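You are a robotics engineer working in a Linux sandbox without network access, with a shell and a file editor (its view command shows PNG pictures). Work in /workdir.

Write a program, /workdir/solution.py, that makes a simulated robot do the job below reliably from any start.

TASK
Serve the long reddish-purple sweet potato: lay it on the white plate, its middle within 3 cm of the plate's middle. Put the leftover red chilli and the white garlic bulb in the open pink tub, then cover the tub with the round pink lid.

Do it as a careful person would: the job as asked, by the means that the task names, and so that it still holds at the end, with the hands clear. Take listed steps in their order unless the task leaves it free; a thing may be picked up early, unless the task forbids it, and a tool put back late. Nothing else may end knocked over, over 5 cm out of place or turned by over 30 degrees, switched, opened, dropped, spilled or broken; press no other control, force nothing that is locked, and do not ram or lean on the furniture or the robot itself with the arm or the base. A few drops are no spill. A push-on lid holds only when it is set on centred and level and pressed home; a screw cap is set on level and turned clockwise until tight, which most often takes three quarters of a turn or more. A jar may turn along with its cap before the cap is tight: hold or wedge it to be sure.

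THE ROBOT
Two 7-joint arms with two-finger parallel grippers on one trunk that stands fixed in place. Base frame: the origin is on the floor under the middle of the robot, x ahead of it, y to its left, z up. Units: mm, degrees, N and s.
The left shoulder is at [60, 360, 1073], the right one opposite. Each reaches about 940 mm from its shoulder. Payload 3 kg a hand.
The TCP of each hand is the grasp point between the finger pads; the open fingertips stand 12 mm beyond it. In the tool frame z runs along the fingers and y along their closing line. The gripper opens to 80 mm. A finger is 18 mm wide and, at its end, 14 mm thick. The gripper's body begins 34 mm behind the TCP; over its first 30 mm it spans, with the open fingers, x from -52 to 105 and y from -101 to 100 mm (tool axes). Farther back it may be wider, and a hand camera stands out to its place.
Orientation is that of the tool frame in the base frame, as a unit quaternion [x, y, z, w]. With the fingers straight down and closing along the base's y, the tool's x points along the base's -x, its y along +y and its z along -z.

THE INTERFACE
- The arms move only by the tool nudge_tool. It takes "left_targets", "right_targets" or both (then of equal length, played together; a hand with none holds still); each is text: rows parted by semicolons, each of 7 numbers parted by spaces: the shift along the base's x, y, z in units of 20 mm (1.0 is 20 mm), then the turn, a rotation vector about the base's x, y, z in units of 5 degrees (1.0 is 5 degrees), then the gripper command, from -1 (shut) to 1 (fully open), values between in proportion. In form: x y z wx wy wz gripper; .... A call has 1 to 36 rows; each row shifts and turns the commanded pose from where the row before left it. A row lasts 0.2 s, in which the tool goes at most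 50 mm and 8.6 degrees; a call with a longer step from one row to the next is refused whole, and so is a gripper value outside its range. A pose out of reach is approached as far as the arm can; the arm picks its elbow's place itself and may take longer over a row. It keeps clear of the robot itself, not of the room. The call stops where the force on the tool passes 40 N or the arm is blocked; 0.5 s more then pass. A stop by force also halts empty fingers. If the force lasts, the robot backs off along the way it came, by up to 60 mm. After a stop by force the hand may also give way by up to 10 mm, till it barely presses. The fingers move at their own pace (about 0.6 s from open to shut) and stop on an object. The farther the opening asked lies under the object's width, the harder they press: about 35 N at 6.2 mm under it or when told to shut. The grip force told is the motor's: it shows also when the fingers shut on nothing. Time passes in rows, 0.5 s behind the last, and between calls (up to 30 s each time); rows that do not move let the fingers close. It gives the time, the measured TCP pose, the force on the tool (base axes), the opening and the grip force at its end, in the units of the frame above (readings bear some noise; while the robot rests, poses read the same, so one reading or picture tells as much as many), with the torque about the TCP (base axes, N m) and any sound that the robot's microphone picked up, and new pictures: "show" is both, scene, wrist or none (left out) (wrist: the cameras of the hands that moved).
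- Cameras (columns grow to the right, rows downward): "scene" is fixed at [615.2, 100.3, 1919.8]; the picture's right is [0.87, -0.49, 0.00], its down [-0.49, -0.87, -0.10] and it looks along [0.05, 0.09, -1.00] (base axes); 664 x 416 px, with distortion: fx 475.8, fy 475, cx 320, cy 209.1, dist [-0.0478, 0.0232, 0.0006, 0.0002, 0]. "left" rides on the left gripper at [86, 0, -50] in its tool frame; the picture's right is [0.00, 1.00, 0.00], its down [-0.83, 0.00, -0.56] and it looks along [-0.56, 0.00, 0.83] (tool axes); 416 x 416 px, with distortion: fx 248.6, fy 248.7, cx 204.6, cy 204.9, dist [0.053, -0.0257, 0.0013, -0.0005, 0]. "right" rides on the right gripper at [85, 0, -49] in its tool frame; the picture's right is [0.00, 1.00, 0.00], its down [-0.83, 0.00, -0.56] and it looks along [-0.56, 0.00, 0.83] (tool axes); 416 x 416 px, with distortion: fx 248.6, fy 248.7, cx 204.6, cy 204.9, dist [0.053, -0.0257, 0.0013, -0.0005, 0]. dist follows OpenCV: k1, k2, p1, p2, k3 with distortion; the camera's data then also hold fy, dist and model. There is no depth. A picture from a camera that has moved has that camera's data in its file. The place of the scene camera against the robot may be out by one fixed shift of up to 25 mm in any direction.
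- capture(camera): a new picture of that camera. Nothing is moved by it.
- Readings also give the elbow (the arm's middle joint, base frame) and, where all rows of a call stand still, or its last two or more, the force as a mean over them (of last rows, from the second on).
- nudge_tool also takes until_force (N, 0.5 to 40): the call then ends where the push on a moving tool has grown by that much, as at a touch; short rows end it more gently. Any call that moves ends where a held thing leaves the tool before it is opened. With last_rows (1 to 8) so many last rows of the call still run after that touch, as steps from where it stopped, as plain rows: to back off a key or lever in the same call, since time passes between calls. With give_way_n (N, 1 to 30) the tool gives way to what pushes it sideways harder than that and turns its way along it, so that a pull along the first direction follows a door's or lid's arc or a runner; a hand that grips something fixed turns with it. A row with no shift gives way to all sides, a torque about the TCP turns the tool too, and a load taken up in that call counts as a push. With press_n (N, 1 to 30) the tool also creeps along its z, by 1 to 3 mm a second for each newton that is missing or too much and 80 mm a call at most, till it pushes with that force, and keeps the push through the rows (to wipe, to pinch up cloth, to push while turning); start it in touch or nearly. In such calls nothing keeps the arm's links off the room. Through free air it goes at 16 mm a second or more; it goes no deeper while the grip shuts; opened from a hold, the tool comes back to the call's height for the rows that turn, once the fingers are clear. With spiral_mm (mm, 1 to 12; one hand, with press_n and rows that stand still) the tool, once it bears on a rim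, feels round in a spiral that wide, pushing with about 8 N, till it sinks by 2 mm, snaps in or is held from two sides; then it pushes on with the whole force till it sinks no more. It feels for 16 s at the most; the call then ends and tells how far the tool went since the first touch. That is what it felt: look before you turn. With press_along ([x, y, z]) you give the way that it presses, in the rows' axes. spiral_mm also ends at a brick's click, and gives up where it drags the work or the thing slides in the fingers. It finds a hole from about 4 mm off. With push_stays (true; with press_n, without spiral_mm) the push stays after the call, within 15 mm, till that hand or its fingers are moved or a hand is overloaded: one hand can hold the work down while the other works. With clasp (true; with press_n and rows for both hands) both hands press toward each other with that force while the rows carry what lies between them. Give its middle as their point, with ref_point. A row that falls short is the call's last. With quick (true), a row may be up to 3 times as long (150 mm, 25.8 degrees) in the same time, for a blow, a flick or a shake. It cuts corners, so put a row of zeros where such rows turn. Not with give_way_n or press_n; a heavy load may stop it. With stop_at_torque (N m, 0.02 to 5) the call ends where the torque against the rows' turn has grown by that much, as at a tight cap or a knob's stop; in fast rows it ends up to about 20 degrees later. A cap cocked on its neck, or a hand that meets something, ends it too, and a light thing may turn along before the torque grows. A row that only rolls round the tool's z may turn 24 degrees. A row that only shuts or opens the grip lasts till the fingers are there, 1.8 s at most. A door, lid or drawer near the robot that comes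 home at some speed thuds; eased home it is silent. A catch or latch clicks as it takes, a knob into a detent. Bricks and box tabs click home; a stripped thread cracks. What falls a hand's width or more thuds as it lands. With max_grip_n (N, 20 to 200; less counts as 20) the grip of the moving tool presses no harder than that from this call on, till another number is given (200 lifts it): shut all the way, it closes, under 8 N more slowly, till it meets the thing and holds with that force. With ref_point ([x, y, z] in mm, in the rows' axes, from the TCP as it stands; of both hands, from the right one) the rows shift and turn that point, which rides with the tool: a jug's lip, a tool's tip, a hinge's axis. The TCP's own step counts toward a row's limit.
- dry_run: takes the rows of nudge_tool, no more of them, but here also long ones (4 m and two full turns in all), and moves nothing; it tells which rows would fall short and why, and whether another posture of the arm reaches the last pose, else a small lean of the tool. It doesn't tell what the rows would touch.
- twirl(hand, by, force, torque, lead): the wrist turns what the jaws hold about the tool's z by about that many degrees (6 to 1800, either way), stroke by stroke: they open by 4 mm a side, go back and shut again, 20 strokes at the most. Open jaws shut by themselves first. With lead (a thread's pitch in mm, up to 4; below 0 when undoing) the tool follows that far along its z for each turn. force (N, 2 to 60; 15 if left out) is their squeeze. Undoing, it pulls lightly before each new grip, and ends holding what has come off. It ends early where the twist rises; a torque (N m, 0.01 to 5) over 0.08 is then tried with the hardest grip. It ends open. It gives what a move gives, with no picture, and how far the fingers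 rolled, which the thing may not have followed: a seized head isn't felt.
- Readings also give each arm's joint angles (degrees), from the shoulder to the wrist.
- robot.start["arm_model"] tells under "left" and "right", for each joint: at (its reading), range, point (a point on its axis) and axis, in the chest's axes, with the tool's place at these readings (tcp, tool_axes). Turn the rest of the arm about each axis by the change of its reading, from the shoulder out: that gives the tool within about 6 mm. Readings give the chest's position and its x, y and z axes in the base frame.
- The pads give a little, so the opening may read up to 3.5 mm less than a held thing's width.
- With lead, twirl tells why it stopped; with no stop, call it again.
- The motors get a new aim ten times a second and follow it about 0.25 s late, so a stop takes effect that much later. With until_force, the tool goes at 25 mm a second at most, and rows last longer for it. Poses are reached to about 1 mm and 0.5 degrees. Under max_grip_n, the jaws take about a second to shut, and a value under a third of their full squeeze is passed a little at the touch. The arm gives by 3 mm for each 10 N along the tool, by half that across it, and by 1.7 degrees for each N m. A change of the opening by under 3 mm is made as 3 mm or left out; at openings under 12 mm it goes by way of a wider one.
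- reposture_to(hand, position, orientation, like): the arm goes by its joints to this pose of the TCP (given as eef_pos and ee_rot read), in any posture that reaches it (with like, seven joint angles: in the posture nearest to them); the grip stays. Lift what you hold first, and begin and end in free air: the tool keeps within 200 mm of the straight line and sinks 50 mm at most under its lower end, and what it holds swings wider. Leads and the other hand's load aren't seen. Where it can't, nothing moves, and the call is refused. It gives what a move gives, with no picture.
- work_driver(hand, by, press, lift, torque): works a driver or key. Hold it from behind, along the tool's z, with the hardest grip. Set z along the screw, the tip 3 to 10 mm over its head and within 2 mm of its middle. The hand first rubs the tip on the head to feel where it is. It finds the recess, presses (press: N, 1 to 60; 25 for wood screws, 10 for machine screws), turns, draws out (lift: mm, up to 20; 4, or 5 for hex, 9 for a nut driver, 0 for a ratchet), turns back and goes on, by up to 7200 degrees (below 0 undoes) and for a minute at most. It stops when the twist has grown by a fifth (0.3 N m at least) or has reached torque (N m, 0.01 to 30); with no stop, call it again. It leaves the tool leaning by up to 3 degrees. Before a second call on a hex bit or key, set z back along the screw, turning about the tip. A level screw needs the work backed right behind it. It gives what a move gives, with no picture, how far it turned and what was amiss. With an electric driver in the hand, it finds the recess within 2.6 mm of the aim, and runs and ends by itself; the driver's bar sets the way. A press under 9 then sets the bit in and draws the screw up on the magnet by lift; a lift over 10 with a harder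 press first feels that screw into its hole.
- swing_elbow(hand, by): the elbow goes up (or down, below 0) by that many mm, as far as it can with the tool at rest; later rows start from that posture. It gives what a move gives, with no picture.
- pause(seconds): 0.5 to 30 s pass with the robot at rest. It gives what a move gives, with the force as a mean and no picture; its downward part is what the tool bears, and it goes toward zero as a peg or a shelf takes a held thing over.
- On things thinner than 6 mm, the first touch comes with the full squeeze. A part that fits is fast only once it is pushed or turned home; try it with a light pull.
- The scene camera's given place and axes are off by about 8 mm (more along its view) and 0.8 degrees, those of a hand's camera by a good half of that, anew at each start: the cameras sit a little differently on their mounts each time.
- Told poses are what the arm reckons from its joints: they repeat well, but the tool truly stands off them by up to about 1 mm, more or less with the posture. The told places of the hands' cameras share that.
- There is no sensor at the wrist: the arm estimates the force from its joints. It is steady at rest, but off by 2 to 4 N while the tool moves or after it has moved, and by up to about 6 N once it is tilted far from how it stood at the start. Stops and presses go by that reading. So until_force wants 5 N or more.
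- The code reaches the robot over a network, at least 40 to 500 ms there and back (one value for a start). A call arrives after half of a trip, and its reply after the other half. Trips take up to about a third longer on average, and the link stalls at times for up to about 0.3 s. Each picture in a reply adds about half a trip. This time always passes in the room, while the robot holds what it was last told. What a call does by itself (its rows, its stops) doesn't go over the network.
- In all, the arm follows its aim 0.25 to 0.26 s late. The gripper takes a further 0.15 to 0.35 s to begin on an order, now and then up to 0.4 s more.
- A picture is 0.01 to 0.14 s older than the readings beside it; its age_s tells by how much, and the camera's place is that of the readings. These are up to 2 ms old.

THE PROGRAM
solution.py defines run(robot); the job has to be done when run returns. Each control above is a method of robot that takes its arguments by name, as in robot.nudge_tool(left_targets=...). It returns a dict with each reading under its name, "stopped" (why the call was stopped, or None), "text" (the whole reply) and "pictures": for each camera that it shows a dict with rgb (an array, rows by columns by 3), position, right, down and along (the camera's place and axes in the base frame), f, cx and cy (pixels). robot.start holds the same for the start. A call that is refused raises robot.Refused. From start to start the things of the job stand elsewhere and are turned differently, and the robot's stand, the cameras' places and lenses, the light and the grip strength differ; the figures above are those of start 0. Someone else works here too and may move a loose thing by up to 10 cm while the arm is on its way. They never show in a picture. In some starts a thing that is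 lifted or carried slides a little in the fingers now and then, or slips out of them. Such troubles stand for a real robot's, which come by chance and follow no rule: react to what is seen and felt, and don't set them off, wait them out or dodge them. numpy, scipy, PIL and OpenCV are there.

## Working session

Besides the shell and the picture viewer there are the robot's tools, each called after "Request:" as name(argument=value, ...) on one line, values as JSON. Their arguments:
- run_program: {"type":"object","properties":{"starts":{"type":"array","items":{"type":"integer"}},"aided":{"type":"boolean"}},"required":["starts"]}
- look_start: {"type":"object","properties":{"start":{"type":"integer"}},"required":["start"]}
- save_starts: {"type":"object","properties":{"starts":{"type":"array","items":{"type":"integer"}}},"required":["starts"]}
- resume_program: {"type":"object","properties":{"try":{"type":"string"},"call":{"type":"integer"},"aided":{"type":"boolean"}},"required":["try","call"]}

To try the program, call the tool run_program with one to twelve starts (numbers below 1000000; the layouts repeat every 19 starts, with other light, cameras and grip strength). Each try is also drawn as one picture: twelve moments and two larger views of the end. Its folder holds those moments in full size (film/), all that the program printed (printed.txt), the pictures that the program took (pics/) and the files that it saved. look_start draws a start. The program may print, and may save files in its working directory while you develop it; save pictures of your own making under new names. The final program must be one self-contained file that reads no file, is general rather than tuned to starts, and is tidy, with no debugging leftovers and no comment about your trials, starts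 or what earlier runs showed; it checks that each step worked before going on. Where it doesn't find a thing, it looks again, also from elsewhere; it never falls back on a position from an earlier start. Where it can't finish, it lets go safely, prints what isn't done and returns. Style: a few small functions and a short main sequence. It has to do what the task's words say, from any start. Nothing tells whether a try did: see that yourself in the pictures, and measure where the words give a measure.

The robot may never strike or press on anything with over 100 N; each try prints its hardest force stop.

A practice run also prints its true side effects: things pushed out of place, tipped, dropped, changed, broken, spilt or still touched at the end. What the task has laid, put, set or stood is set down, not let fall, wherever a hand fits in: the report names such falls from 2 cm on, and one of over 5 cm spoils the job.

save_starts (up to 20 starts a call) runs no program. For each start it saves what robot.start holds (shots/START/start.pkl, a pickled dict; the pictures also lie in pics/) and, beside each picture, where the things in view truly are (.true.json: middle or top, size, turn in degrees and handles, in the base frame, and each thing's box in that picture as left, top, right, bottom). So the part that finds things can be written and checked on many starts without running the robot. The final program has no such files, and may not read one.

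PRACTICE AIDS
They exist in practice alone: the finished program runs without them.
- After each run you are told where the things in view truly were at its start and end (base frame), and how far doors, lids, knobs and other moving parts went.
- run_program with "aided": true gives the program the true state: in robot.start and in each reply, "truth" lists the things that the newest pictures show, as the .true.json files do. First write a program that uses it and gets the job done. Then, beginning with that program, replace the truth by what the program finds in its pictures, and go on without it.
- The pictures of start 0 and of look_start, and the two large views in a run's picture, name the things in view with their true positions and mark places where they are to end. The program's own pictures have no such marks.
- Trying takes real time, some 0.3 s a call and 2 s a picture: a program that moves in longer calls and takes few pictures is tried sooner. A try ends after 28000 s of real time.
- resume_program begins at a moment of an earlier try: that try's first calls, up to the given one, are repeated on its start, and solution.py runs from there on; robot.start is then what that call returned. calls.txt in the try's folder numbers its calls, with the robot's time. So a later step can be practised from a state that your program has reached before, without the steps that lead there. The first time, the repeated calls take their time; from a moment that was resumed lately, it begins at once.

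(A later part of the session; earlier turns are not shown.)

```bash
cd /workdir && ./mk.sh dev && wc -l solution.py && cat src/a_head.py && cat src/d_act.py
```

```text
1061 solution.py
1061 solution.py
"""Serve the sweet potato on the plate, put the chilli and the garlic in the tub, and cover it.

The left arm does the work. Lengths are in mm and angles in degrees. Places are given in the
counter's frame: its origin is the top's front corner by the wall, x runs into the counter,
y along its front edge and z up. A pose is [x, y, z, lean x, lean y, spin]: the TCP, how far the
fingers lean from straight down toward x and y, and how far the hand is turned about them.
"""
from collections import namedtuple

import cv2
import numpy as np
from numpy.linalg import norm
from scipy.optimize import differential_evolution, least_squares
from scipy.spatial.transform import Rotation

GOALS = {"potato": "plate", "chilli": "tub", "garlic": "tub", "lid": "tub"}
TOLERANCE = {"potato": 18, "chilli": 80, "garlic": 80, "lid": 10}       # from the goal's middle
FOODS = ["potato", "chilli", "garlic"]

DOWN = Rotation.from_quat([0, 1, 0, 0])
UP = np.array([0, 0, 1, 0, 0, 0])
REACH = 714                                    # shoulder to wrist, arm nearly straight
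CAMERA, CAMERA_AXIS = np.array([86, 0, -50]), np.array([-0.56, 0, 0.83])        # in the tool frame
PARKED = np.array([260, -260, 1250])           # where the right hand waits, in the base frame

COUNTER_HEIGHT, COUNTER_DEPTH, SINK_EDGE = 860, 600, 545
FURNITURE = np.array([                         # boxes to keep out of: low corner, high corner
    [[-45, -400, -99], [900, 0, 900]],         # side wall (a fridge, with its handles)
    [[212, 0, 0], [900, 40, 110]],             # leaning chopping board, foot
    [[212, 0, 0], [900, 31, 470]],             # leaning chopping board, upper part
    [[330, 0, 405], [900, 1200, 900]],         # rack
    [[170, 0, 680], [900, 1200, 900]]], np.float32)     # wall cupboard
SIEVE = (386, 479, 310, 84, 24)                # hangs from the rack: middle, radius, half thickness
BESIDE_SIEVE = np.array([SIEVE[0] + 12, SIEVE[1] - 100, 0])
VIEWS = [((200, 340, 0), 400, -10),            # of the counter: target, height and twist of the hand
         ((200, 300, 0), 400, -100), ((310, 200, 0), 420, -165), ((190, 340, 0), 420, -180)]

# Each thing as upright solids in a row: (place along the thing, foot radius, top radius, height).
SOLIDS = {
    "potato": [(-35, 21, 21, 42), (0, 23, 23, 42), (35, 21, 21, 42)],
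    "chilli": [(along, 10, 10, 15) for along in (-44, -22, 0, 22, 44)],
    "garlic": [(0, 25, 25, 46)],
    "plate": [(0, 100, 100, 21)],
    "tub": [(0, 84, 108, 126)],
    "lid": [(0, 120, 120, 14), (0, 80, 80, 25), (0, 12, 12, 44)],
    "mug": [(0, 41, 41, 100), (52, 12, 12, 90), (68, 12, 12, 90)],
}
TUB_INSIDE = (78, 102.5, 126)
TUB_FLOOR, PLATE_FLOOR, LID_SEAT = 4, 4, 126
SUPPORTS = [("tub", 80, TUB_FLOOR), ("plate", 95, PLATE_FLOOR), ("lid", 115, 20)]   # radius, height
DEBUG = False #DBG

# How to take hold: the TCP's height, the opening before and while holding, the squeeze, the
# wanted shift and pitch toward the camera's side, and the leeway in shift, pitch, roll, yaw.
Grip = namedtuple("Grip", "height opening holding force shift pitch leeway")
GRIPS = {
    "potato": Grip(20, 72, (30, 56), 20, 0, 0, (10, 15, 10, 8)),
    "chilli": Grip(0, 40, (5, 23), 20, 23, 17, (2, 7, 3, 8)),
    "garlic": Grip(21, 72, (34, 57), 30, 0, 0, (0.5, 15, 8, 999)),
    "lid": Grip(41, 48, (7, 27), 40, 0, 0, (1, 15, 3, 999)),
}
APPROACH, TUB_RISE = 70, 135                   # the hand's last way down: to a thing, into the tub
RELEASE = 8                                    # the fingers open by this much inside the tub
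EASY_REACH = 845                               # from the shoulder to the tub's middle, seen from above

Thing = namedtuple("Thing", "place yaw")       # middle of its foot; direction of its long axis
Load = namedtuple("Load", "name thing grasp opening balls")


class Trouble(Exception):
    """A step did not go as it should."""


# ---------------------------------------------------------------- geometry

def turn(yaw):
    return Rotation.from_rotvec(np.multiply.outer(yaw, [0, 0, 1]), degrees=True)


def unit(vectors):
    return vectors / norm(vectors, axis=-1, keepdims=True)


def bearing(vector):
    return np.degrees(np.arctan2(vector[..., 1], vector[..., 0]))


def rotation(pose):
    """The tool's orientation in a pose, or in each of many."""
    lean = pose[..., [4, 3, 3]] * [1, -1, 0]
    return Rotation.from_rotvec(lean, degrees=True) * turn(pose[..., 5]) * DOWN


def slant(poses):
    """How far the hand's camera looks away from straight down."""
    return np.degrees(np.arccos(-rotation(poses).apply(unit(CAMERA_AXIS))[:, 2]))


def pose_of(place, tool, spin_near):
    """The pose of a tool's place and orientation, with the spin that is nearest to spin_near."""
    along = tool.apply([0, 0, 1])
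    lean = along[:2] * np.degrees(np.arccos(min(-along[2], 1))) / max(norm(along[:2]), 1e-9)
    spin = (rotation(np.r_[place, lean, 0]).inv() * tool).as_rotvec(degrees=True)[2]
    return np.r_[place, lean, spin_near + (180 - spin - spin_near) % 360 - 180]


def block(sections, step):
    """Points on a block through rectangular sections (x0, x1, y0, y1, z), as balls of no size."""
    points = []
    for near, far in zip(sections, sections[1:]):
        size = np.abs([far[1] - far[0], far[3] - far[2], far[4] - near[4]])
        grid = np.stack(np.meshgrid(*[np.linspace(0, 1, int(s / step) + 2) for s in size]), -1)
        u, v, w = grid[(grid[..., :2] % 1 == 0).any(-1)].T
        x0, x1, y0, y1, z = np.outer(near, 1 - w) + np.outer(far, w)
        points.append(np.c_[x0 + u * (x1 - x0), y0 + v * (y1 - y0), z, 0 * z])
    return np.unique(np.vstack(points), axis=0)


def hand_balls(opening, step):
    """The hand as balls (x, y, z, radius) in the tool frame."""
    finger = block([(-9, 9, 0, 14, 12), (-10, 10, 0, 26, -34)], step) + [0, opening / 2, 0, 0]
    body = block([(-16, 16, -93, 93, -34), (-16, 16, -100, 100, -42), (-21, 21, -100, 100, -98)], step)
    bracket = block([(-52, -29, -16, 16, -46), (-52, -29, -16, 16, -80)], step)
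    camera = [[89, 0, -63, 22], [62, 0, -77, 8], [45, 0, -85, 8]]
    flange = [[0, -93, -106, 11], [0, 50, -135, 40]] + [[0, 0, z, 45] for z in (-125, -165, -205, -250)]
    return np.vstack([finger, finger * [1, -1, 1, 1], body, bracket, camera, flange])


def thing_balls(name, thing):
    """A thing as balls (x, y, z, radius) in the counter's frame."""
    balls = []
    for along, radius, _, height in SOLIDS[name]:
        spokes = np.arange(0, 360, 12) if radius > height else np.zeros(1)
        ring = turn(spokes).apply([radius - height / 2 if radius > height else 0, 0, height / 2])
        ring += thing.place + turn(thing.yaw).apply([along, 0, 0])
        balls.append(np.c_[ring, np.full(len(ring), height / 2)])
    return np.vstack(balls)


def placed(balls, poses):
    """The centres of balls that ride with the tool, for each pose: [axis, pose, ball]."""
    axes = rotation(poses).as_matrix().transpose(1, 0, 2).astype(np.float32)
    return axes @ balls[:, :3].T.astype(np.float32) + poses.T[:3, :, None].astype(np.float32)


def solid_gaps(points, place, foot, top, height):
    """How far points lie outside an upright solid's side, and how far above its top."""
    x, y, z = points - np.float32(place)[:, None, None]
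    side = np.sqrt(x * x + y * y) - foot - (top - foot) / height * z.clip(0, height)
    return side, z - height


def distance(excess):
    """The signed distance from a body, given how far a point lies beyond each of its faces."""
    excess = np.asarray(excess)
    return np.sqrt((excess.clip(0) ** 2).sum(0)) + np.minimum(excess.max(0), 0)


def cheapest(cost, bounds, rounds):
    """The values within the bounds for which cost, given many rows of values, is least."""
    found = differential_evolution(
        lambda values: cost(values.T), bounds, maxiter=rounds, popsize=10, tol=0, seed=0,
        recombination=0.9, polish=False, vectorized=True, updating="deferred")
    return found.x, found.fun


# ---------------------------------------------------------------- moving

def as_rows(places, tools, gripper):
    """The rows of nudge_tool that lead through the places and orientations of the base frame."""
    turns = (tools[1:] * tools[:-1].inv()).as_rotvec(degrees=True)
    steps = np.c_[np.diff(places, axis=0) / 20, turns / 5, np.full(len(turns), gripper)]
    return [" ".join(f"{value:.4f}" for value in step) for step in steps]


def park_right_arm(hand):
    """Draw the right hand gently off the side wall, out from the counter, and to its own side."""
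    start = np.array(hand.reply["right_eef_pos"])
    x, y, z = hand.local(start)
    y += 20 if y > 0 else 0
    out = hand.corner + hand.heading.apply([[x - 30, y, z], [min(x - 30, -170), y, z]])
    corners = np.vstack([start, out, PARKED])
    places = np.vstack([*np.linspace(corners[:-1], corners[1:], 12, endpoint=False, axis=1), PARKED])
    rows = as_rows(places, Rotation.identity(len(places)), 1)
    if hand.robot.nudge_tool(right_targets="; ".join(rows), until_force=15)["stopped"]:
        print("The right hand touched something; it stays where it is.")


class Hand:
    """The left hand, moved in the counter's frame."""

    def __init__(self, robot):
        self.robot, self.reply, self.gripper = robot, robot.start, 1
        self.heading, self.corner = turn(0), np.zeros(3)
        self.reframe(turn(0), [0, 0, COUNTER_HEIGHT])

    def reframe(self, heading, origin):
        """Take for the counter's frame one that is given in the frame used so far."""
        self.heading, self.corner = self.heading * heading, self.corner + self.heading.apply(origin)
        start = self.robot.start
        self.shoulder = self.local(np.add(start["chest position"], start["arm_model"]["left"]["point"][0]))
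        self.read(self.reply)

    def local(self, place):
        return self.heading.inv().apply(place - self.corner)

    def read(self, reply):
        place = self.local(np.array(reply["left_eef_pos"]))
        tool = self.heading.inv() * Rotation.from_quat(reply["left_ee_rot"])
        self.pose = pose_of(place, tool, bearing(place - self.shoulder) + reply["left_joint angles"][6])
        self.opening, self.reply = reply["left_opening"], reply

    def path(self, poses, step):
        """The poses after each row, on straight lines through the given ones."""
        path = [self.pose]
        for pose in poses:
            change = pose - path[-1]
            count = int(max(norm(change[:3]) / step, norm(change[3:]) / 7)) + 1
            path.extend(np.linspace(path[-1], pose, count + 1)[1:])
        return path[1:]

    def move(self, poses, step=35, **options):
        """Go through the poses. Returns why the hand was stopped, or None."""
        path = np.array([self.pose] + self.path(poses, step))
        rows = as_rows(self.heading.apply(path[:, :3]), self.heading * rotation(path), self.gripper)
        for first in range(0, len(rows), 36):
            reply = self.robot.nudge_tool(left_targets="; ".join(rows[first:first + 36]), **options)
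            self.read(reply)
            if reply["stopped"]:
                break
        log("move", self, poses[-1]) #DBG
        return reply["stopped"]

    def go(self, poses, step=35):
        """Go through free air."""
        stopped = self.move(poses, step)
        if stopped or norm(self.pose - poses[-1]) > 12:
            raise Trouble(f"the hand did not get where it was to go ({stopped or 'out of reach'})")

    def sweep(self, poses, step):
        """Go a long way in stages, and bring the elbow back up after each: turns make it sink."""
        path = self.path(poses, step)
        stages = int(np.abs(np.diff([self.pose] + path, axis=0)[:, 3:]).sum() / 90) + 1
        for stage in np.array_split(path, stages):
            self.go(stage, 50)
            self.read(self.robot.swing_elbow(hand="left", by=300))
            log("swing", self, stage[-1]) #DBG

    def feel(self, pose):
        """Go slowly toward a pose until something is touched twice. Returns the way that is left."""
        for _ in range(4):
            before = self.pose
            if not self.move([pose], step=5, until_force=6) or norm(self.pose - before) < 3:
                break
        return norm(self.pose[:3] - pose[:3])

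    def rise(self, height):
        self.go([self.pose + height * UP], step=15)

    def is_empty(self):
        """Whether the fingers, told to shut, have nothing between them."""
        return self.opening < 3

    def set_opening(self, opening, **options):
        self.gripper = np.clip(opening / 40 - 1, -1, 1)
        rows = [f"0 0 0 0 0 0 {self.gripper:.4f}"] * 3
        self.read(self.robot.nudge_tool(left_targets="; ".join(rows), **options))
        log("grip", self, self.pose) #DBG


# ---------------------------------------------------------------- the job

class Job:
    """Looks at the counter, and takes and places things on it."""

    def __init__(self, robot):
        self.hand = Hand(robot)
        self.eye, self.plan = Eye(self.hand), Planner(self.hand.shoulder)
        self.things, self.load = self.plan.things, None
        self.done = dict.fromkeys(GOALS, False)

    def travel(self, goal):
        way = self.plan.route(self.hand.pose, goal, self.hand.opening, self.load)
        LOG.append(f' ROUTE {np.round(way).tolist()}') #DBG
        self.hand.sweep(way, 25 if self.load else 35)

    def picture_of(self, *view):
        """Go to a view and take a picture, with empty fingers opened out of its way."""
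        self.travel(self.plan.view(*view))
        if not self.load and self.hand.opening < 60:
            self.hand.set_opening(80)
        return self.eye.picture()

    def spot(self, picture, name, last=None, lenience=0):
        """Bring a thing's place up to date if the picture shows it, and tell whether it does."""
        thing = picture.search(name, last, lenience)
        note_sighting(self, name, thing, lenience) #DBG
        if thing:
            self.things[name] = picture.supported(name, thing, self.things)
        return thing is not None

    def align(self, pictures, headings, play):
        """Move the frame onto the counter, as the first of the pictures shows it."""
        frame = find_counter(pictures[0], headings, play)
        for part in [self.hand] + pictures:
            part.reframe(*frame)
        self.plan.shoulder = self.hand.shoulder

    def survey(self):
        """Find the counter and the things on it, and calibrate the cameras on them."""
        first = self.eye.picture("scene")
        self.align([first], bearing(first.middle()) + np.arange(-55, 35, 0.5), play=6)
        park_right_arm(self.hand)
        pictures = [self.eye.picture("scene")] + [self.picture_of(*view) for view in VIEWS]
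        self.eye.calibrate(pictures)
        self.align(pictures, np.arange(-3, 3, 0.2), play=0)
        for picture in pictures:
            for name in OUTLINES:
                self.spot(picture, name)
        for name in OUTLINES:
            if name not in self.things and name != "mug":
                self.find(name)

    def find(self, name):
        """Look for a thing from above where it was last seen, then from elsewhere; returns the picture."""
        last = self.things.get(name)
        for view in ([(last.place, 340)] if last else []) + VIEWS[::-1] + [None]:
            picture = self.picture_of(*view) if view else self.eye.picture("scene")
            for other in OUTLINES:
                if other != name and other in self.things and not self.load:
                    self.spot(picture, other, self.things[other])
            if last and self.spot(picture, name, last, LENIENCE) or self.spot(picture, name):
                return picture
        raise Trouble(f"the {name} is not to be seen")

    def confirm(self, name):
        """Look at a thing from close by; False if it cannot be made out there."""
        if self.load and self.load.name == "lid":
            return True                        # the lid fills the picture
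        picture = self.eye.picture()
        return self.spot(picture, name, self.things[name]) or picture.agrees(name, self.things[name])

    def is_done(self, name):
        """Look whether a thing lies at its goal."""
        picture = self.find(name)
        if name == "lid":
            self.things["tub"] = picture.tub_beside(self.things["lid"]) or self.things["tub"]
        offset = self.things[name].place - self.things[GOALS[name]].place
        self.done[name] = norm(offset[:2]) < TOLERANCE[name]
        return self.done[name]

    def approach(self, name, choose, height, opening=None):
        """Go to this height above the chosen pose and look again; choose anew while the thing moves."""
        for attempt in range(5):
            pose, before = choose(), self.things[name].place
            if opening is not None:
                self.hand.set_opening(opening)
            self.travel(pose + height * UP)
            if not self.confirm(name) and attempt % 2 == 0:
                print("unconfirmed", name) #DBG
                self.find(name)
            elif norm(shift := self.things[name].place - before) < 8:
                pose[:3] += shift
                self.hand.go([pose + height * UP])
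                return pose
        raise Trouble(f"the {name} does not stay in its place")

    def check_hold(self):
        if self.hand.is_empty():
            raise Trouble(f"the {self.load.name} has slipped out of the hand")

    def pick(self, name):
        """Take hold of a thing and lift it a little."""
        def choose():
            if name == "lid":
                self.draw_lid_nearer()
            return self.plan.grasp(name)

        grip = GRIPS[name]
        grasp = self.approach(name, choose, APPROACH, grip.opening)
        if self.hand.feel(grasp) > 5:
            raise Trouble(f"something is in the way of the fingers at the {name}")
        self.hand.set_opening(0, max_grip_n=grip.force)
        if not grip.holding[0] < self.hand.opening < grip.holding[1]:
            raise Trouble(f"the fingers did not close on the {name}")
        thing, grasp = self.things.pop(name), self.hand.pose
        balls = thing_balls(name, thing)
        balls[:, :3] = rotation(grasp).inv().apply(balls[:, :3] - grasp[:3])
        self.load = Load(name, thing, grasp, self.hand.opening, balls)
        self.hand.go([self.plan.lift(self.load)], step=8)
        self.check_hold()
        if name == "lid" and abs(self.hand.opening - self.load.opening) > 1:
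            self.let_go()
            raise Trouble("the knob has slid in the fingers")

    def unload(self, place):
        """Note that the thing that was held is now at about this place."""
        load, self.load = self.load, None
        self.things[load.name] = Thing(place, load.thing.yaw + self.hand.pose[5] - load.grasp[5])

    def set_on(self, goal, height):
        """Set the held thing on the middle of another."""
        def choose():
            return self.plan.set_down(self.load, self.things[goal].place + [0, 0, height], [goal])

        pose = self.approach(goal, choose, 45)
        self.check_hold()
        if self.hand.feel(pose - 12 * UP) < 2:
            raise Trouble(f"the {goal} does not bear the {self.load.name}")
        self.hand.rise(2)
        self.hand.set_opening(self.hand.opening + 22)
        self.unload(self.things[goal].place + [0, 0, height])
        self.hand.rise(APPROACH)

    def set_into_tub(self):
        """Let the held thing go as low in the tub as the hand gets; leave with narrow fingers."""
        def choose():
            if self.plan.overreach() > 20:
                self.travel(self.load.grasp + 45 * UP)
                self.let_go()
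                raise Trouble("the tub has to be drawn nearer first")
            return self.plan.into_tub(self.load)

        pose = self.approach("tub", choose, TUB_RISE)
        self.check_hold()
        if self.hand.feel(pose - 2 * UP) > 11:
            self.hand.go([pose + TUB_RISE * UP], step=10)
            raise Trouble("the hand does not get down into the tub")
        self.check_hold()
        note_release(self, pose) #DBG
        held = self.hand.opening
        for widen in (RELEASE, 2 * RELEASE, 3 * RELEASE):
            self.hand.set_opening(held + widen)
            self.hand.set_opening(held - 8)
            if self.hand.opening < held - 5:
                break
            self.hand.rise(3)
        self.unload(self.things["tub"].place + [0, 0, TUB_FLOOR])
        self.hand.go([pose + TUB_RISE * UP], step=10)

    def reach_to(self, name, spot, shift):
        """Bring the shut fingers above a spot of a thing, ready to draw it by shift."""
        def choose():
            return self.plan.stroke(name, self.things[name].place + spot, shift)

        return self.approach(name, choose, APPROACH, opening=0)

    def draw_tub_nearer(self):
        """While the open tub is beyond easy reach, hook its wall and slide it toward the front."""
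        for _ in range(4):
            if self.plan.overreach() < 10 or self.things["lid"].place[2]:
                return
            way = np.array([-1, 0.08, 0])      # a little off the board, too
            shift = np.r_[way * (13 + min(self.plan.overreach(), 50)), 0, 0, 0]
            pose = self.reach_to("tub", 68 * way + [0, 0, 112], shift)
            if self.hand.feel(pose) < 5:
                self.hand.move([pose + shift], step=5, until_force=10)
                self.hand.go([self.hand.pose - 12 * unit(shift)])
            self.hand.rise(APPROACH)
            self.find("tub")

    def draw_lid_nearer(self):
        """While the knob is hard to get at, slide the lid out from under the sieve by the fingertips."""
        for _ in range(4):
            way = BESIDE_SIEVE - self.things["lid"].place
            if norm(way) < 25 or way[2] or self.plan.is_handy("lid"):
                return
            shift = np.r_[unit(way) * min(norm(way), 35), 0, 0, 0]
            self.hand.feel(self.reach_to("lid", 97 * unit(way) + [0, 0, 29], shift) - 12 * UP)
            self.hand.move([self.hand.pose + shift], step=5, press_n=10, press_along=[0, 0, -1])
            self.hand.rise(APPROACH)
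            self.find("lid")

    def back_off(self):
        """After a mishap: keep what is still held, else open the hand, and draw back."""
        if self.load and self.hand.is_empty():
            self.unload(self.hand.pose[:3] * [1, 1, 0])
        elif not self.load:
            self.hand.set_opening(self.hand.opening + 10)
        if self.hand.pose[2] < 110:
            self.hand.move([self.hand.pose + 60 * UP], step=10)

    def let_go(self):
        """Lower what is still held until it is borne, open the hand and draw it back."""
        if self.load:
            self.hand.feel(self.hand.pose - (self.hand.pose[2] - 10) * UP)
            self.hand.set_opening(self.hand.opening + 22)
            self.unload(self.hand.pose[:3] * [1, 1, 0])
            self.hand.move([self.hand.pose + 60 * UP], step=10)

    def deliver(self, name):
        """Take a thing, unless it is in the hand already, and set it down at its goal."""
        if not self.load:
            if GOALS[name] == "tub":
                self.draw_tub_nearer()
            self.pick(name)
        elif name != "lid":
            self.find(GOALS[name])
        if name == "potato":
            self.set_on("plate", PLATE_FLOOR)
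        elif name == "lid":
            self.set_on("tub", LID_SEAT)
        else:
            self.set_into_tub()

    def put(self, name):
        """Bring a thing to its goal, and see that it is there; try again after a mishap."""
        for attempt in range(6):
            try:
                if attempt and not self.load and self.is_done(name):
                    return
                self.deliver(name)
            except Trouble as trouble:
                print(f"Trying again: {trouble}.")
                self.back_off()
        if self.load or not self.is_done(name):
            raise Trouble(f"the {name} would not go to the {GOALS[name]}")


def run(robot):
    job = Job(robot)
    try:
        job.survey()
        job.put("potato")
        job.put("chilli")
        job.put("garlic")
        job.put("lid")
        if not job.is_done("potato"):
            job.put("potato")
    except (Trouble, robot.Refused) as trouble:
        undone = [f"{name} to {goal}" for name, goal in GOALS.items() if not job.done[name]]
        print(f"Stopped because {trouble}. Not done: {', '.join(undone) or 'the last look'}.")
        job.let_go()
    finally: finish(job) #DBG
```

```bash
cd /workdir && cat src/c_plan.py && cat src/z_log.py && cat ev.py
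```

```text
# ---------------------------------------------------------------- planning

class Planner:
    """Chooses poses and routes that are in reach and clear of the furniture and the things."""

    TIGHT, FORBIDDEN = 50, 400                 # costs above which a pose is cramped, or impossible

    def __init__(self, shoulder):
        self.shoulder = shoulder
        self.things = {}

    def ahead(self, place):
        return bearing(place[..., :3] - self.shoulder)

    def overreach(self):
        """How far the tub stands beyond the reach within which the hand gets deep into it."""
        return norm((self.things["tub"].place - self.shoulder)[:2]) - EASY_REACH

    def wrist(self, poses):
        """The wrist with the elbow up: its joint, housing and forearm, its twist and its bend."""
        axes = rotation(poses).as_matrix()
        along, flange = axes[:, :, 2], poses[:, :3] - 207 * axes[:, :, 2]
        elbow = self.shoulder + [0, 0, 200]
        for _ in range(3):
            side = unit(np.cross(elbow - flange, along))
            joint = flange + 88 * np.cross(along, side)
            stretch = norm(self.shoulder - joint, axis=1, keepdims=True)
            back = (self.shoulder - joint) / stretch
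            rise = np.arccos(((stretch ** 2 + 47600) / (786 * stretch)).clip(-1, 1)) + 0.21
            forearm = np.cos(rise) * back + np.sin(rise) * unit([0, 0, 1] - back * back[:, 2:])
            elbow = joint + 384 * forearm
        twist = np.degrees(np.arctan2((axes[:, :, 0] * side).sum(1), -(axes[:, :, 1] * side).sum(1)))
        twist += 360 * np.round((poses[:, 5] - self.ahead(poses) - twist) / 360)
        bend = np.degrees(np.arcsin((forearm * np.cross(along, side)).sum(1)))
        parts = np.stack([joint, joint + 72 * side, joint + 50 * side + 110 * forearm]).T
        return parts.astype(np.float32), twist, bend

    def gaps(self, points, without):
        """The distance from each point to the nearest piece of furniture or thing."""
        x, y, z = points - np.float32(SIEVE[:3])[:, None, None]
        gaps = distance([np.sqrt(y * y + z * z) - SIEVE[3], np.abs(x) - SIEVE[4]])
        for low, high in FURNITURE[..., None, None]:
            gaps = np.minimum(gaps, distance(np.maximum(low - points, points - high)))
        for name, thing in self.things.items():
            for along, *size in SOLIDS[name] * (name not in without):
                place = thing.place + turn(thing.yaw).apply([along, 0, 0])
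                gaps = np.minimum(gaps, distance(solid_gaps(points, place, *size)))
        return gaps

    def strain(self, poses, balls, without=(), margin=20):
        """The cost of each pose: mild within margin of something, steep if it cannot be taken."""
        shape, poses = poses.shape[:-1], poses.reshape(-1, 6)
        wrist, twist, bend = self.wrist(poses)
        points = np.concatenate([placed(balls, poses), wrist], axis=2)
        radii = np.r_[balls[:, 3], 53, 53, 50].astype(np.float32)
        gap = (self.gaps(points, without) - radii).min(1)
        stretch = norm(wrist[:, :, 0].T - self.shoulder, axis=1)
        faults = np.array([1 - gap, -(points[2] - radii).min(1) - 1, stretch - REACH, 255 - stretch,
                           twist - 105, -198 - twist, 10 - bend])
        return (np.maximum(margin - gap, 0) ** 2 / 20 + 200 * faults.clip(0).sum(0)).reshape(shape)

    def best_pose(self, poses_of, cost, ranges, purpose, rounds, limit=FORBIDDEN):
        """The cheapest of the poses that poses_of makes from values within one of the ranges."""
        found = [cheapest(lambda v: cost(poses_of(v), v), bounds, rounds) for bounds in ranges]
        if DEBUG: print([(f[0].round(),round(f[1],1)) for f in found]) #DBG
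        values, least = min(found, key=lambda candidate: candidate[1])
        if least > limit:
            raise Trouble(f"no clear pose in reach to {purpose}")
        return poses_of(values[None])[0]

    def view(self, target, height, twist=-165):
        """A pose that shows the target from above, with the hand turned by about twist."""
        spin, hand = self.ahead(np.array(target)) + twist, hand_balls(80, 30)

        def poses_of(v):
            camera = CAMERA + np.outer(v[:, 0], CAMERA_AXIS + [0.1, 0, 0.07])
            return np.c_[target - rotation(np.c_[v[:, :3], v[:, 1:]]).apply(camera), v[:, 1:]]

        def cost(poses, v):
            off = np.c_[slant(poses), v[:, 0] - height, poses[:, 5] - spin] / [8, 25, 12]
            return (off ** 2).sum(1) + self.sideways(poses) + self.strain(poses, hand, margin=45)

        bounds = [(height - 90, height + 60), (-45, 45), (-45, 45), (spin - 50, spin + 50)]
        return self.best_pose(poses_of, cost, [bounds], "look", 20)

    def sideways(self, poses):
        """The cost of leaning across the arm, which swings the wrist and the elbow about."""
        return (turn(-self.ahead(poses)).apply(poses[:, 3:] * [1, 1, 0])[:, 1] / 12) ** 2

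    def grasp(self, name, limit=FORBIDDEN):
        """A pose that takes a thing by its middle, and leaves room to lift it."""
        thing, grip = self.things[name], GRIPS[name]
        axis, hand = turn(thing.yaw).apply([1, 0, 0]), hand_balls(grip.opening, 18)
        tips, body = hand[hand[:, 2] == 12], hand[hand[:, 2] < -30]
        below = [other for other, _, _ in SUPPORTS if thing.place[2] > 0 and other in self.things
                 and norm(self.things[other].place[:2] - thing.place[:2]) < 110]
        onward = np.array([[-45, 10, 125, 0, 0, 0]])
        if name == "lid":
            above_tub = self.things["tub"].place - thing.place + [0, 0, LID_SEAT + APPROACH]
            onward = np.vstack([onward, np.r_[above_tub, 0, 0, 0]])

        def poses_of(v):
            poses = np.c_[0 * v[:, :3], v[:, 1:]]
            camera_side = rotation(poses).apply([1, 0, 0])
            way = np.outer(np.sign(camera_side @ axis), axis)
            poses[:, 2] = np.maximum(grip.height, 0.5 - placed(tips, poses)[2].min(1))
            poses[:, :3] += thing.place + way * v[:, :1]
            return poses

        def cost(poses, v):
            axes = np.degrees(np.arcsin(rotation(poses).as_matrix().clip(-1, 1)))
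            skew = np.degrees(np.arcsin((rotation(poses).apply([0, 1, 0]) @ axis).clip(-1, 1)))
            off = np.c_[v[:, 0] - grip.shift, axes[:, 2, 0] + grip.pitch, axes[:, 2, 1], skew] / grip.leeway
            approach = np.linspace(poses, poses + APPROACH * UP, 3)
            twist = poses[:, 5] - self.ahead(poses)
            return ((off ** 2).sum(1) + ((twist + 130) / 70) ** 2 + (slant(poses) / 50) ** 4
                    + self.sideways(poses) / 4 + self.strain(poses, body, margin=12)
                    + self.strain(approach, hand, [name] + below).max(0)
                    + self.strain(poses + onward[:, None], body, margin=20).sum(0))

        ahead, shifts = self.ahead(thing.place), (-2 * grip.leeway[0], grip.shift + grip.leeway[0])
        ranges = [[shifts, (-45, 50), (-45, 45), (spin, spin + 90)] for spin in ahead + [-200, -110, -20]]
        return self.best_pose(poses_of, cost, ranges, f"take the {name}", 35, limit)

    def is_handy(self, name):
        try:
            return self.grasp(name, self.TIGHT) is not None
        except Trouble:
            return False

    def set_down(self, load, target, without):
        """A pose that stands the held thing on the target, turned as suits, and off the wall if cramped."""
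        balls = np.vstack([hand_balls(load.opening + 20, 18), load.balls])

        def poses_of(v):
            lean = turn(v[:, 0]).apply(load.grasp[3:] * [1, 1, 0])[:, :2]
            place = target + turn(v[:, 0]).apply(load.grasp[:3] - load.thing.place)
            return np.c_[place + np.outer(v[:, 1], [0, 1, 0]), lean, load.grasp[5] + v[:, 0]]

        def cost(poses, v):
            way = np.linspace(poses, poses + APPROACH * UP, 3)
            return ((v[:, 0] / 60) ** 2 + 3 * v[:, 1] + self.sideways(poses) / 4
                    + self.strain(way, balls, without).max(0))

        return self.best_pose(poses_of, cost, [[(-180, 180), (0, 14)]], f"set the {load.name} down", 40)

    def into_tub(self, load):
        """The pose that brings the held thing lowest in the tub: one end of the hand dips in."""
        tub, hand = self.things["tub"], hand_balls(load.opening + RELEASE, 7)
        held = load.balls.copy()
        held[:, 3] += norm(held[:, :3], axis=1) / 10       # a trailing end may be bent or askew
        balls = np.vstack([hand[hand[:, 2] > -140], held, held + [0, 0, 20, 0]])
        outline = hand_balls(load.opening + RELEASE, 30)

        def poses_of(v):
            return v + np.r_[tub.place, 0, 0, 0]

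        def cost(poses, v):
            side, above = solid_gaps(placed(balls, v), [0, 0, 0], *TUB_INSIDE)
            room = (distance([-side, above]) - balls[:, 3]).min(1)
            heights = placed(held, v)[2] - TUB_FLOOR
            way = np.stack([poses, poses + TUB_RISE * UP])
            return (heights.mean(1) + 20 * np.maximum(-room, 0) + 2 * (held[:, 3] - heights).max(1).clip(0)
                    + self.strain(way, outline, ["tub", "chilli"], 15).max(0))

        ranges = [[(-30, 60), (-60, 60), (40, 100), (5, 50), (-40, 35), (spin, spin + 90)]
                  for spin in self.ahead(tub.place) + [-220, -170, 30]]
        return self.best_pose(poses_of, cost, ranges, "reach into the tub", 130)

    def stroke(self, name, spot, shift):
        """A pose that sets the shut fingers on a spot of a thing, with room to draw it by shift."""
        hand, ahead = hand_balls(0, 18), self.ahead(spot)
        body = hand[hand[:, 2] < -30]

        def poses_of(v):
            return np.c_[np.tile(spot, (len(v), 1)), v]

        def cost(poses, v):
            way = np.stack([poses + APPROACH * UP, poses, poses + shift / 2, poses + shift])
            return ((((v - [0, 0, ahead - 160]) / 20) ** 2).sum(1) + self.strain(way, hand, [name]).max(0)
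                    + self.strain(poses, body, margin=6))

        ranges = [[(-20, 50), (-40, 40), (spin, spin + 110)] for spin in ahead + [-200, -10]]
        return self.best_pose(poses_of, cost, ranges, f"draw the {name}", 30)

    def hazard(self, poses):
        """The cost of carrying a thing high, or above a place from which it could not be fetched."""
        x, y, z = np.moveaxis(poses, -1, 0)[:3]
        beyond = np.maximum(50 - x, 0) + np.maximum(y - SINK_EDGE + 50, 0)
        if "mug" in self.things:
            from_mug = norm(poses[..., :2] - self.things["mug"].place[:2], axis=-1)
            beyond = beyond + np.maximum(75 - from_mug, 0)
        return beyond / 3 + z / 20

    def lift(self, load):
        """A pose that lifts the held thing a little, and draws it out from under what overhangs it."""
        balls = np.vstack([hand_balls(load.opening, 18), load.balls])

        def poses_of(v):
            return load.grasp + 20 * UP + np.pad(v, [(0, 0), (0, 4)])

        def cost(poses, v):
            return (v ** 2).sum(1) / 300 + self.strain(poses, balls) + self.hazard(poses)

        return self.best_pose(poses_of, cost, [[(-45, 45)] * 2], "lift", 15, np.inf)

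    def squeeze(self, ways, balls, samples, margin):
        """The poses along ways, their strain, and how far that exceeds what the ends make unavoidable."""
        poses = np.linspace(ways[:, :-1], ways[:, 1:], samples, axis=2)
        strain = self.strain(poses, balls, margin=margin)
        along = strain.reshape(len(ways), -1)
        leaving, arriving = np.minimum.accumulate(along, 1), np.minimum.accumulate(along[:, ::-1], 1)
        return poses, strain, (along - np.maximum(leaving, arriving[:, ::-1])).max(1)

    def route(self, start, goal, opening, load=None):
        """Poses that lead from start to goal: straight if that is clear, else by two corners."""
        balls = np.vstack([hand_balls(opening, 30)] + ([load.balls] if load else []))
        if not load and self.squeeze(np.array([[start, goal]]), balls, 40, 30)[2] < 0.1:
            return [goal]

        def corners(v):
            ways = np.tile([start, start, goal, goal], (len(v), 1, 1))
            ways[:, 1:3, :3] += v[:, :6].reshape(-1, 2, 3)
            ways[:, 1:3, 3:] = start[3:] + v[:, 6:8, None] * (goal - start)[3:]
            ways[:, 1, 3:5] += v[:, 8:]
            return ways

        def cost(v):
            poses, strain, excess = self.squeeze(corners(v), balls, samples, 35)
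            lengths = norm(np.diff(corners(v), axis=1) * [1, 1, 1, 2, 2, 2], axis=2)
            if load:
                strain += self.hazard(poses) + np.maximum(min(start[2], goal[2]) - poses[..., 2], 0)
            return ((strain.mean(2) + 10) * lengths).sum(1) / 300 + excess

        bounds = [(-120, 60), (-90, 90), (-30, 160)] * 2 + [(0, 1)] * 2 + [(-15, 15)] * 2
        for rounds, samples in (25, 12), (70, 26):
            values, _ = cheapest(cost, bounds, rounds)
            ways = corners(values[None])
            excess = self.squeeze(ways, balls, 40, 20)[2]
            if excess < 4:
                break
        if DEBUG: print(ways[0].round(),excess,rounds) #DBG
        if excess > self.FORBIDDEN:
            raise Trouble("no clear way for the hand")
        return ways[0, 1:]

import pickle
np.set_printoptions(precision=1,suppress=True,linewidth=200)
LOG=[];RECORD=[]
def log(what,h,want):
    r=h.reply
    LOG.append(f"{r['time']:.1f} {what} {h.pose} err {h.pose-want} F {r['left_contact_force']} q {np.round(r['left_joint angles'])} op {h.opening} {r['stopped'] or ''}")
def finish(job):
    h=job.hand
    open('log.txt','w').write('\n'.join(LOG));pickle.dump(dict(pics=RECORD,heading=h.heading.as_rotvec(degrees=True)[2],corner=h.corner,errors=job.eye.errors,things={k:tuple(v) for k,v in job.things.items()}),open('record2.pkl','wb'))
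def note_picture(eye,camera,shot):
    RECORD.append((camera,shot['position'],eye.hand.opening,eye.hand.pose));LOG.append(f' PIC {len(RECORD)-1} {camera}')
def note_sighting(job,name,thing,lenience):
    old=job.things.get(name)
    if thing or lenience: LOG.append(f"   {name} {thing.place if thing else None} {thing.yaw if thing else 0:.0f} moved {norm((thing.place-old.place)[:2]) if thing and old else 0:.1f}")
def note_release(job,pose):
    h=job.hand;L=job.load;z=placed(L.balls,h.pose[None])[2,0]-L.balls[:,3]
    LOG.append(' REL');print('REL',L.name,'z %.0f short %.1f low %.0f mean %.0f'%(h.pose[2],h.pose[2]-pose[2],z.min()-4,z.mean()-4))
import sys,re
# compact log between times
L=open(f'/workdir/runs/{sys.argv[1]}/log.txt').read().split('\n');a,b=float(sys.argv[2]),float(sys.argv[3]);t=0
for l in L:
    if l[0]!=' ': t=float(l.split()[0])
    if not a<=t<=b or ' swing ' in l: continue
    m=re.match(r'([\d.]+ \w+) \[([^\]]*)\] err \[([^\]]*)\] F (\[[^\]]*\]) q (\[[^\]]*\]) op ([\d.]+) (.*)',l)
    if m:
        e=[round(float(x)) for x in m[3].split()]
        print(m[1],[round(float(x)) for x in m[2].split()],e[:3] if max(map(abs,e))>2 else '',m[6],m[7][:17]+' '+m[4] if m[7] else '')
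    elif not re.search(r'moved [0-3]\.\d$',l): print(re.sub(' +',' ',l))
```

Request:
run_program(starts=[104,102,57,79,103])

```text
start 104: the program ran to its end; ended at 367 s after 184 calls; force stops 0; side effects: chilli was let fall 4 cm into its place; picture: runs/032_start104/film.png
truly, at the start (base frame, mm): sweet potato middle [667.0, 403.0, 880.0], turned 1.0 degrees; plate middle [660.0, 80.0, 871.0], turned -90.0 degrees; chilli middle [583.0, 314.0, 867.0], turned 127.0 degrees; washing tub middle [880.0, 55.0, 923.0], turned -90.0 degrees; garlic middle [780.0, 384.0, 882.0], turned -163.0 degrees; tub lid middle [960.0, 265.0, 882.0], turned -90.0 degrees; sieve middle [926.0, 375.0, 1182.0], turned -90.0 degrees; mug middle [750.0, 263.0, 910.0], turned 60.0 degrees
truly, at the end (base frame, mm): sweet potato middle [661.0, 80.0, 884.0], turned 15.0 degrees; plate middle [660.0, 80.0, 871.0], turned -90.0 degrees; washing tub middle [852.0, 51.0, 923.0], turned -91.0 degrees; tub lid middle [852.0, 50.0, 1008.0], turned -111.0 degrees; mug middle [750.0, 263.0, 910.0], turned 60.0 degrees; chopping board middle [925.0, -91.0, 1090.0], turned -180.0 degrees; sieve middle [926.0, 375.0, 1182.0], turned -90.0 degrees
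truly, parts that move: right sink door turns from 0 (shut) to 95 (open) degrees: 0 at the start, 0 to 0 on the way, 0 at the end; corner cupboard door turns from 0 (shut) to 95 (open) degrees: 0 at the start, 0 to 0 on the way, 0 at the end
REL chilli z 66 short 0.8 low 8 mean 36
REL garlic z 62 short 0.2 low 37 mean 37
unconfirmed lid

start 102: the program ran to its end; ended at 259 s after 120 calls; force stops 0; side effects: garlic was let fall 3 cm into its place; picture: runs/032_start102/film.png
truly, at the start (base frame, mm): sweet potato middle [704.0, 385.0, 880.0], turned 1.0 degrees; plate middle [660.0, 80.0, 871.0], turned -90.0 degrees; chilli middle [621.0, 251.0, 867.0], turned -99.0 degrees; washing tub middle [880.0, 55.0, 923.0], turned -90.0 degrees; garlic middle [825.0, 403.0, 882.0], turned 1.0 degrees; tub lid middle [960.0, 265.0, 882.0], turned -90.0 degrees; sieve middle [927.0, 375.0, 1182.0], turned -90.0 degrees; mug middle [750.0, 263.0, 910.0], turned 60.0 degrees
truly, at the end (base frame, mm): sweet potato middle [659.0, 80.0, 884.0], turned 8.0 degrees; plate middle [660.0, 80.0, 871.0], turned -90.0 degrees; washing tub middle [851.0, 47.0, 923.0], turned -91.0 degrees; tub lid middle [852.0, 45.0, 1008.0], turned -102.0 degrees; mug middle [750.0, 263.0, 910.0], turned 60.0 degrees; chopping board middle [925.0, -91.0, 1090.0], turned 180.0 degrees; sieve middle [927.0, 375.0, 1182.0], turned -90.0 degrees
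truly, parts that move: right sink door turns from 0 (shut) to 95 (open) degrees: 0 at the start, 0 to 0 on the way, 0 at the end; corner cupboard door turns from 0 (shut) to 95 (open) degrees: 0 at the start, 0 to 0 on the way, 0 at the end
REL chilli z 67 short -1.9 low 5 mean 35
REL garlic z 63 short 0.1 low 38 mean 38

start 57: the program ran to its end; ended at 256 s after 126 calls; force stops 0; side effects: chilli was let fall 4 cm into its place; garlic was let fall 2 cm into its place; picture: runs/032_start57/film.png
truly, at the start (base frame, mm): sweet potato middle [593.0, 380.0, 880.0], turned 1.0 degrees; plate middle [651.0, 63.0, 871.0], turned -97.0 degrees; chilli middle [578.0, 252.0, 867.0], turned 104.0 degrees; washing tub middle [880.0, 55.0, 923.0], turned -90.0 degrees; garlic middle [780.0, 385.0, 882.0], turned 17.0 degrees; tub lid middle [960.0, 265.0, 882.0], turned -90.0 degrees
truly, at the end (base frame, mm): sweet potato middle [651.0, 63.0, 884.0], turned 14.0 degrees; plate middle [651.0, 63.0, 871.0], turned -97.0 degrees; washing tub middle [854.0, 60.0, 923.0], turned -91.0 degrees; tub lid middle [856.0, 58.0, 1008.0], turned -102.0 degrees; mug middle [750.0, 263.0, 910.0], turned 60.0 degrees; chopping board middle [925.0, -91.0, 1090.0], turned -180.0 degrees
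truly, parts that move: right sink door turns from 0 (shut) to 95 (open) degrees: 0 at the start, 0 to 0 on the way, 0 at the end; corner cupboard door turns from 0 (shut) to 95 (open) degrees: 0 at the start, 0 to 0 on the way, 0 at the end
REL chilli z 63 short -0.2 low 7 mean 34
REL garlic z 61 short -0.2 low 37 mean 37

start 79: the program ran to its end; ended at 303 s after 148 calls; force stops 0; side effects: pink tub was pushed out of place; chilli was let fall 4 cm into its place; picture: runs/032_start79/film.png
truly, at the start (base frame, mm): sweet potato middle [642.0, 401.0, 880.0], turned 1.0 degrees; plate middle [639.0, 69.0, 871.0], turned 96.0 degrees; chilli middle [609.0, 280.0, 867.0], turned 104.0 degrees; washing tub middle [880.0, 55.0, 923.0], turned -90.0 degrees; garlic middle [824.0, 403.0, 882.0], turned 1.0 degrees; tub lid middle [960.0, 265.0, 882.0], turned -90.0 degrees
truly, at the end (base frame, mm): sweet potato middle [638.0, 71.0, 884.0], turned 2.0 degrees; plate middle [638.0, 69.0, 871.0], turned 97.0 degrees; chilli middle [840.0, 146.0, 871.0], turned -10.0 degrees; washing tub middle [816.0, 97.0, 923.0], turned -84.0 degrees; garlic middle [862.0, 53.0, 880.0], turned 22.0 degrees; tub lid middle [958.0, 269.0, 882.0], turned -90.0 degrees; sieve middle [926.0, 375.0, 1182.0], turned -90.0 degrees; mug middle [750.0, 263.0, 910.0], turned 60.0 degrees; kitchen roll middle [1148.0, 83.0, 1110.0], turned -90.0 degrees; chopping board middle [925.0, -91.0, 1090.0], turned -180.0 degrees; soy sauce bottle middle [1172.0, -50.0, 1125.0], turned -125.0 degrees
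truly, parts that move: right sink door turns from 0 (shut) to 95 (open) degrees: 0 at the start, 0 to 0 on the way, 0 at the end; corner cupboard door turns from 0 (shut) to 95 (open) degrees: 0 at the start, 0 to 0 on the way, 0 at the end
unconfirmed tub
REL chilli z 60 short -0.7 low 8 mean 32
REL garlic z 58 short 3.1 low 33 mean 33
Trying again: something is in the way of the fingers at the lid.
Trying again: no clear pose in reach to take the lid.
Trying again: no clear pose in reach to take the lid.
Trying again: no clear pose in reach to take the lid.
Trying again: no clear pose in reach to take the lid.
Trying again: no clear pose in reach to take the lid.
Stopped because the lid would not go to the tub. Not done: lid to tub.

start 103: the program ran to its end; ended at 301 s after 147 calls; force stops 0; side effects: veg was dropped, not set down; chilli was let fall 7 cm into its place; garlic was let fall 3 cm into its place; picture: runs/032_start103/film.png
truly, at the start (base frame, mm): sweet potato middle [178.0, 743.0, 880.0], turned 46.0 degrees; plate middle [375.0, 488.0, 871.0], turned -45.0 degrees; chilli middle [190.0, 626.0, 867.0], turned -27.0 degrees; washing tub middle [548.0, 626.0, 923.0], turned -45.0 degrees; garlic middle [263.0, 833.0, 882.0], turned 46.0 degrees; tub lid middle [456.0, 831.0, 882.0], turned -45.0 degrees; fridge freezer door middle [796.0, -7.0, 1265.0], turned to 0.0 degrees (shut 0.0, open 112.0); mug middle [309.0, 681.0, 910.0], turned 105.0 degrees; chopping board middle [683.0, 554.0, 1090.0], turned -135.0 degrees
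truly, at the end (base frame, mm): sweet potato middle [377.0, 489.0, 884.0], turned -6.0 degrees; plate middle [375.0, 488.0, 871.0], turned -45.0 degrees; washing tub middle [540.0, 631.0, 923.0], turned -32.0 degrees; tub lid middle [543.0, 631.0, 1008.0], turned -79.0 degrees; mug middle [309.0, 681.0, 910.0], turned 105.0 degrees; chopping board middle [683.0, 554.0, 1090.0], turned -135.0 degrees; sieve middle [355.0, 885.0, 1182.0], turned -45.0 degrees
truly, parts that move: fridge freezer door turns from 0 (shut) to 112 (open) degrees: 0 at the start, 0 to 0 on the way, 0 at the end; right sink door turns from 0 (shut) to 95 (open) degrees: 0 at the start, 0 to 0 on the way, 0 at the end; corner cupboard door turns from 0 (shut) to 95 (open) degrees: 0 at the start, 0 to 0 on the way, 0 at the end
Trying again: the fingers did not close on the chilli.
REL chilli z 74 short -0.9 low 6 mean 38
REL garlic z 54 short -0.8 low 29 mean 29
```

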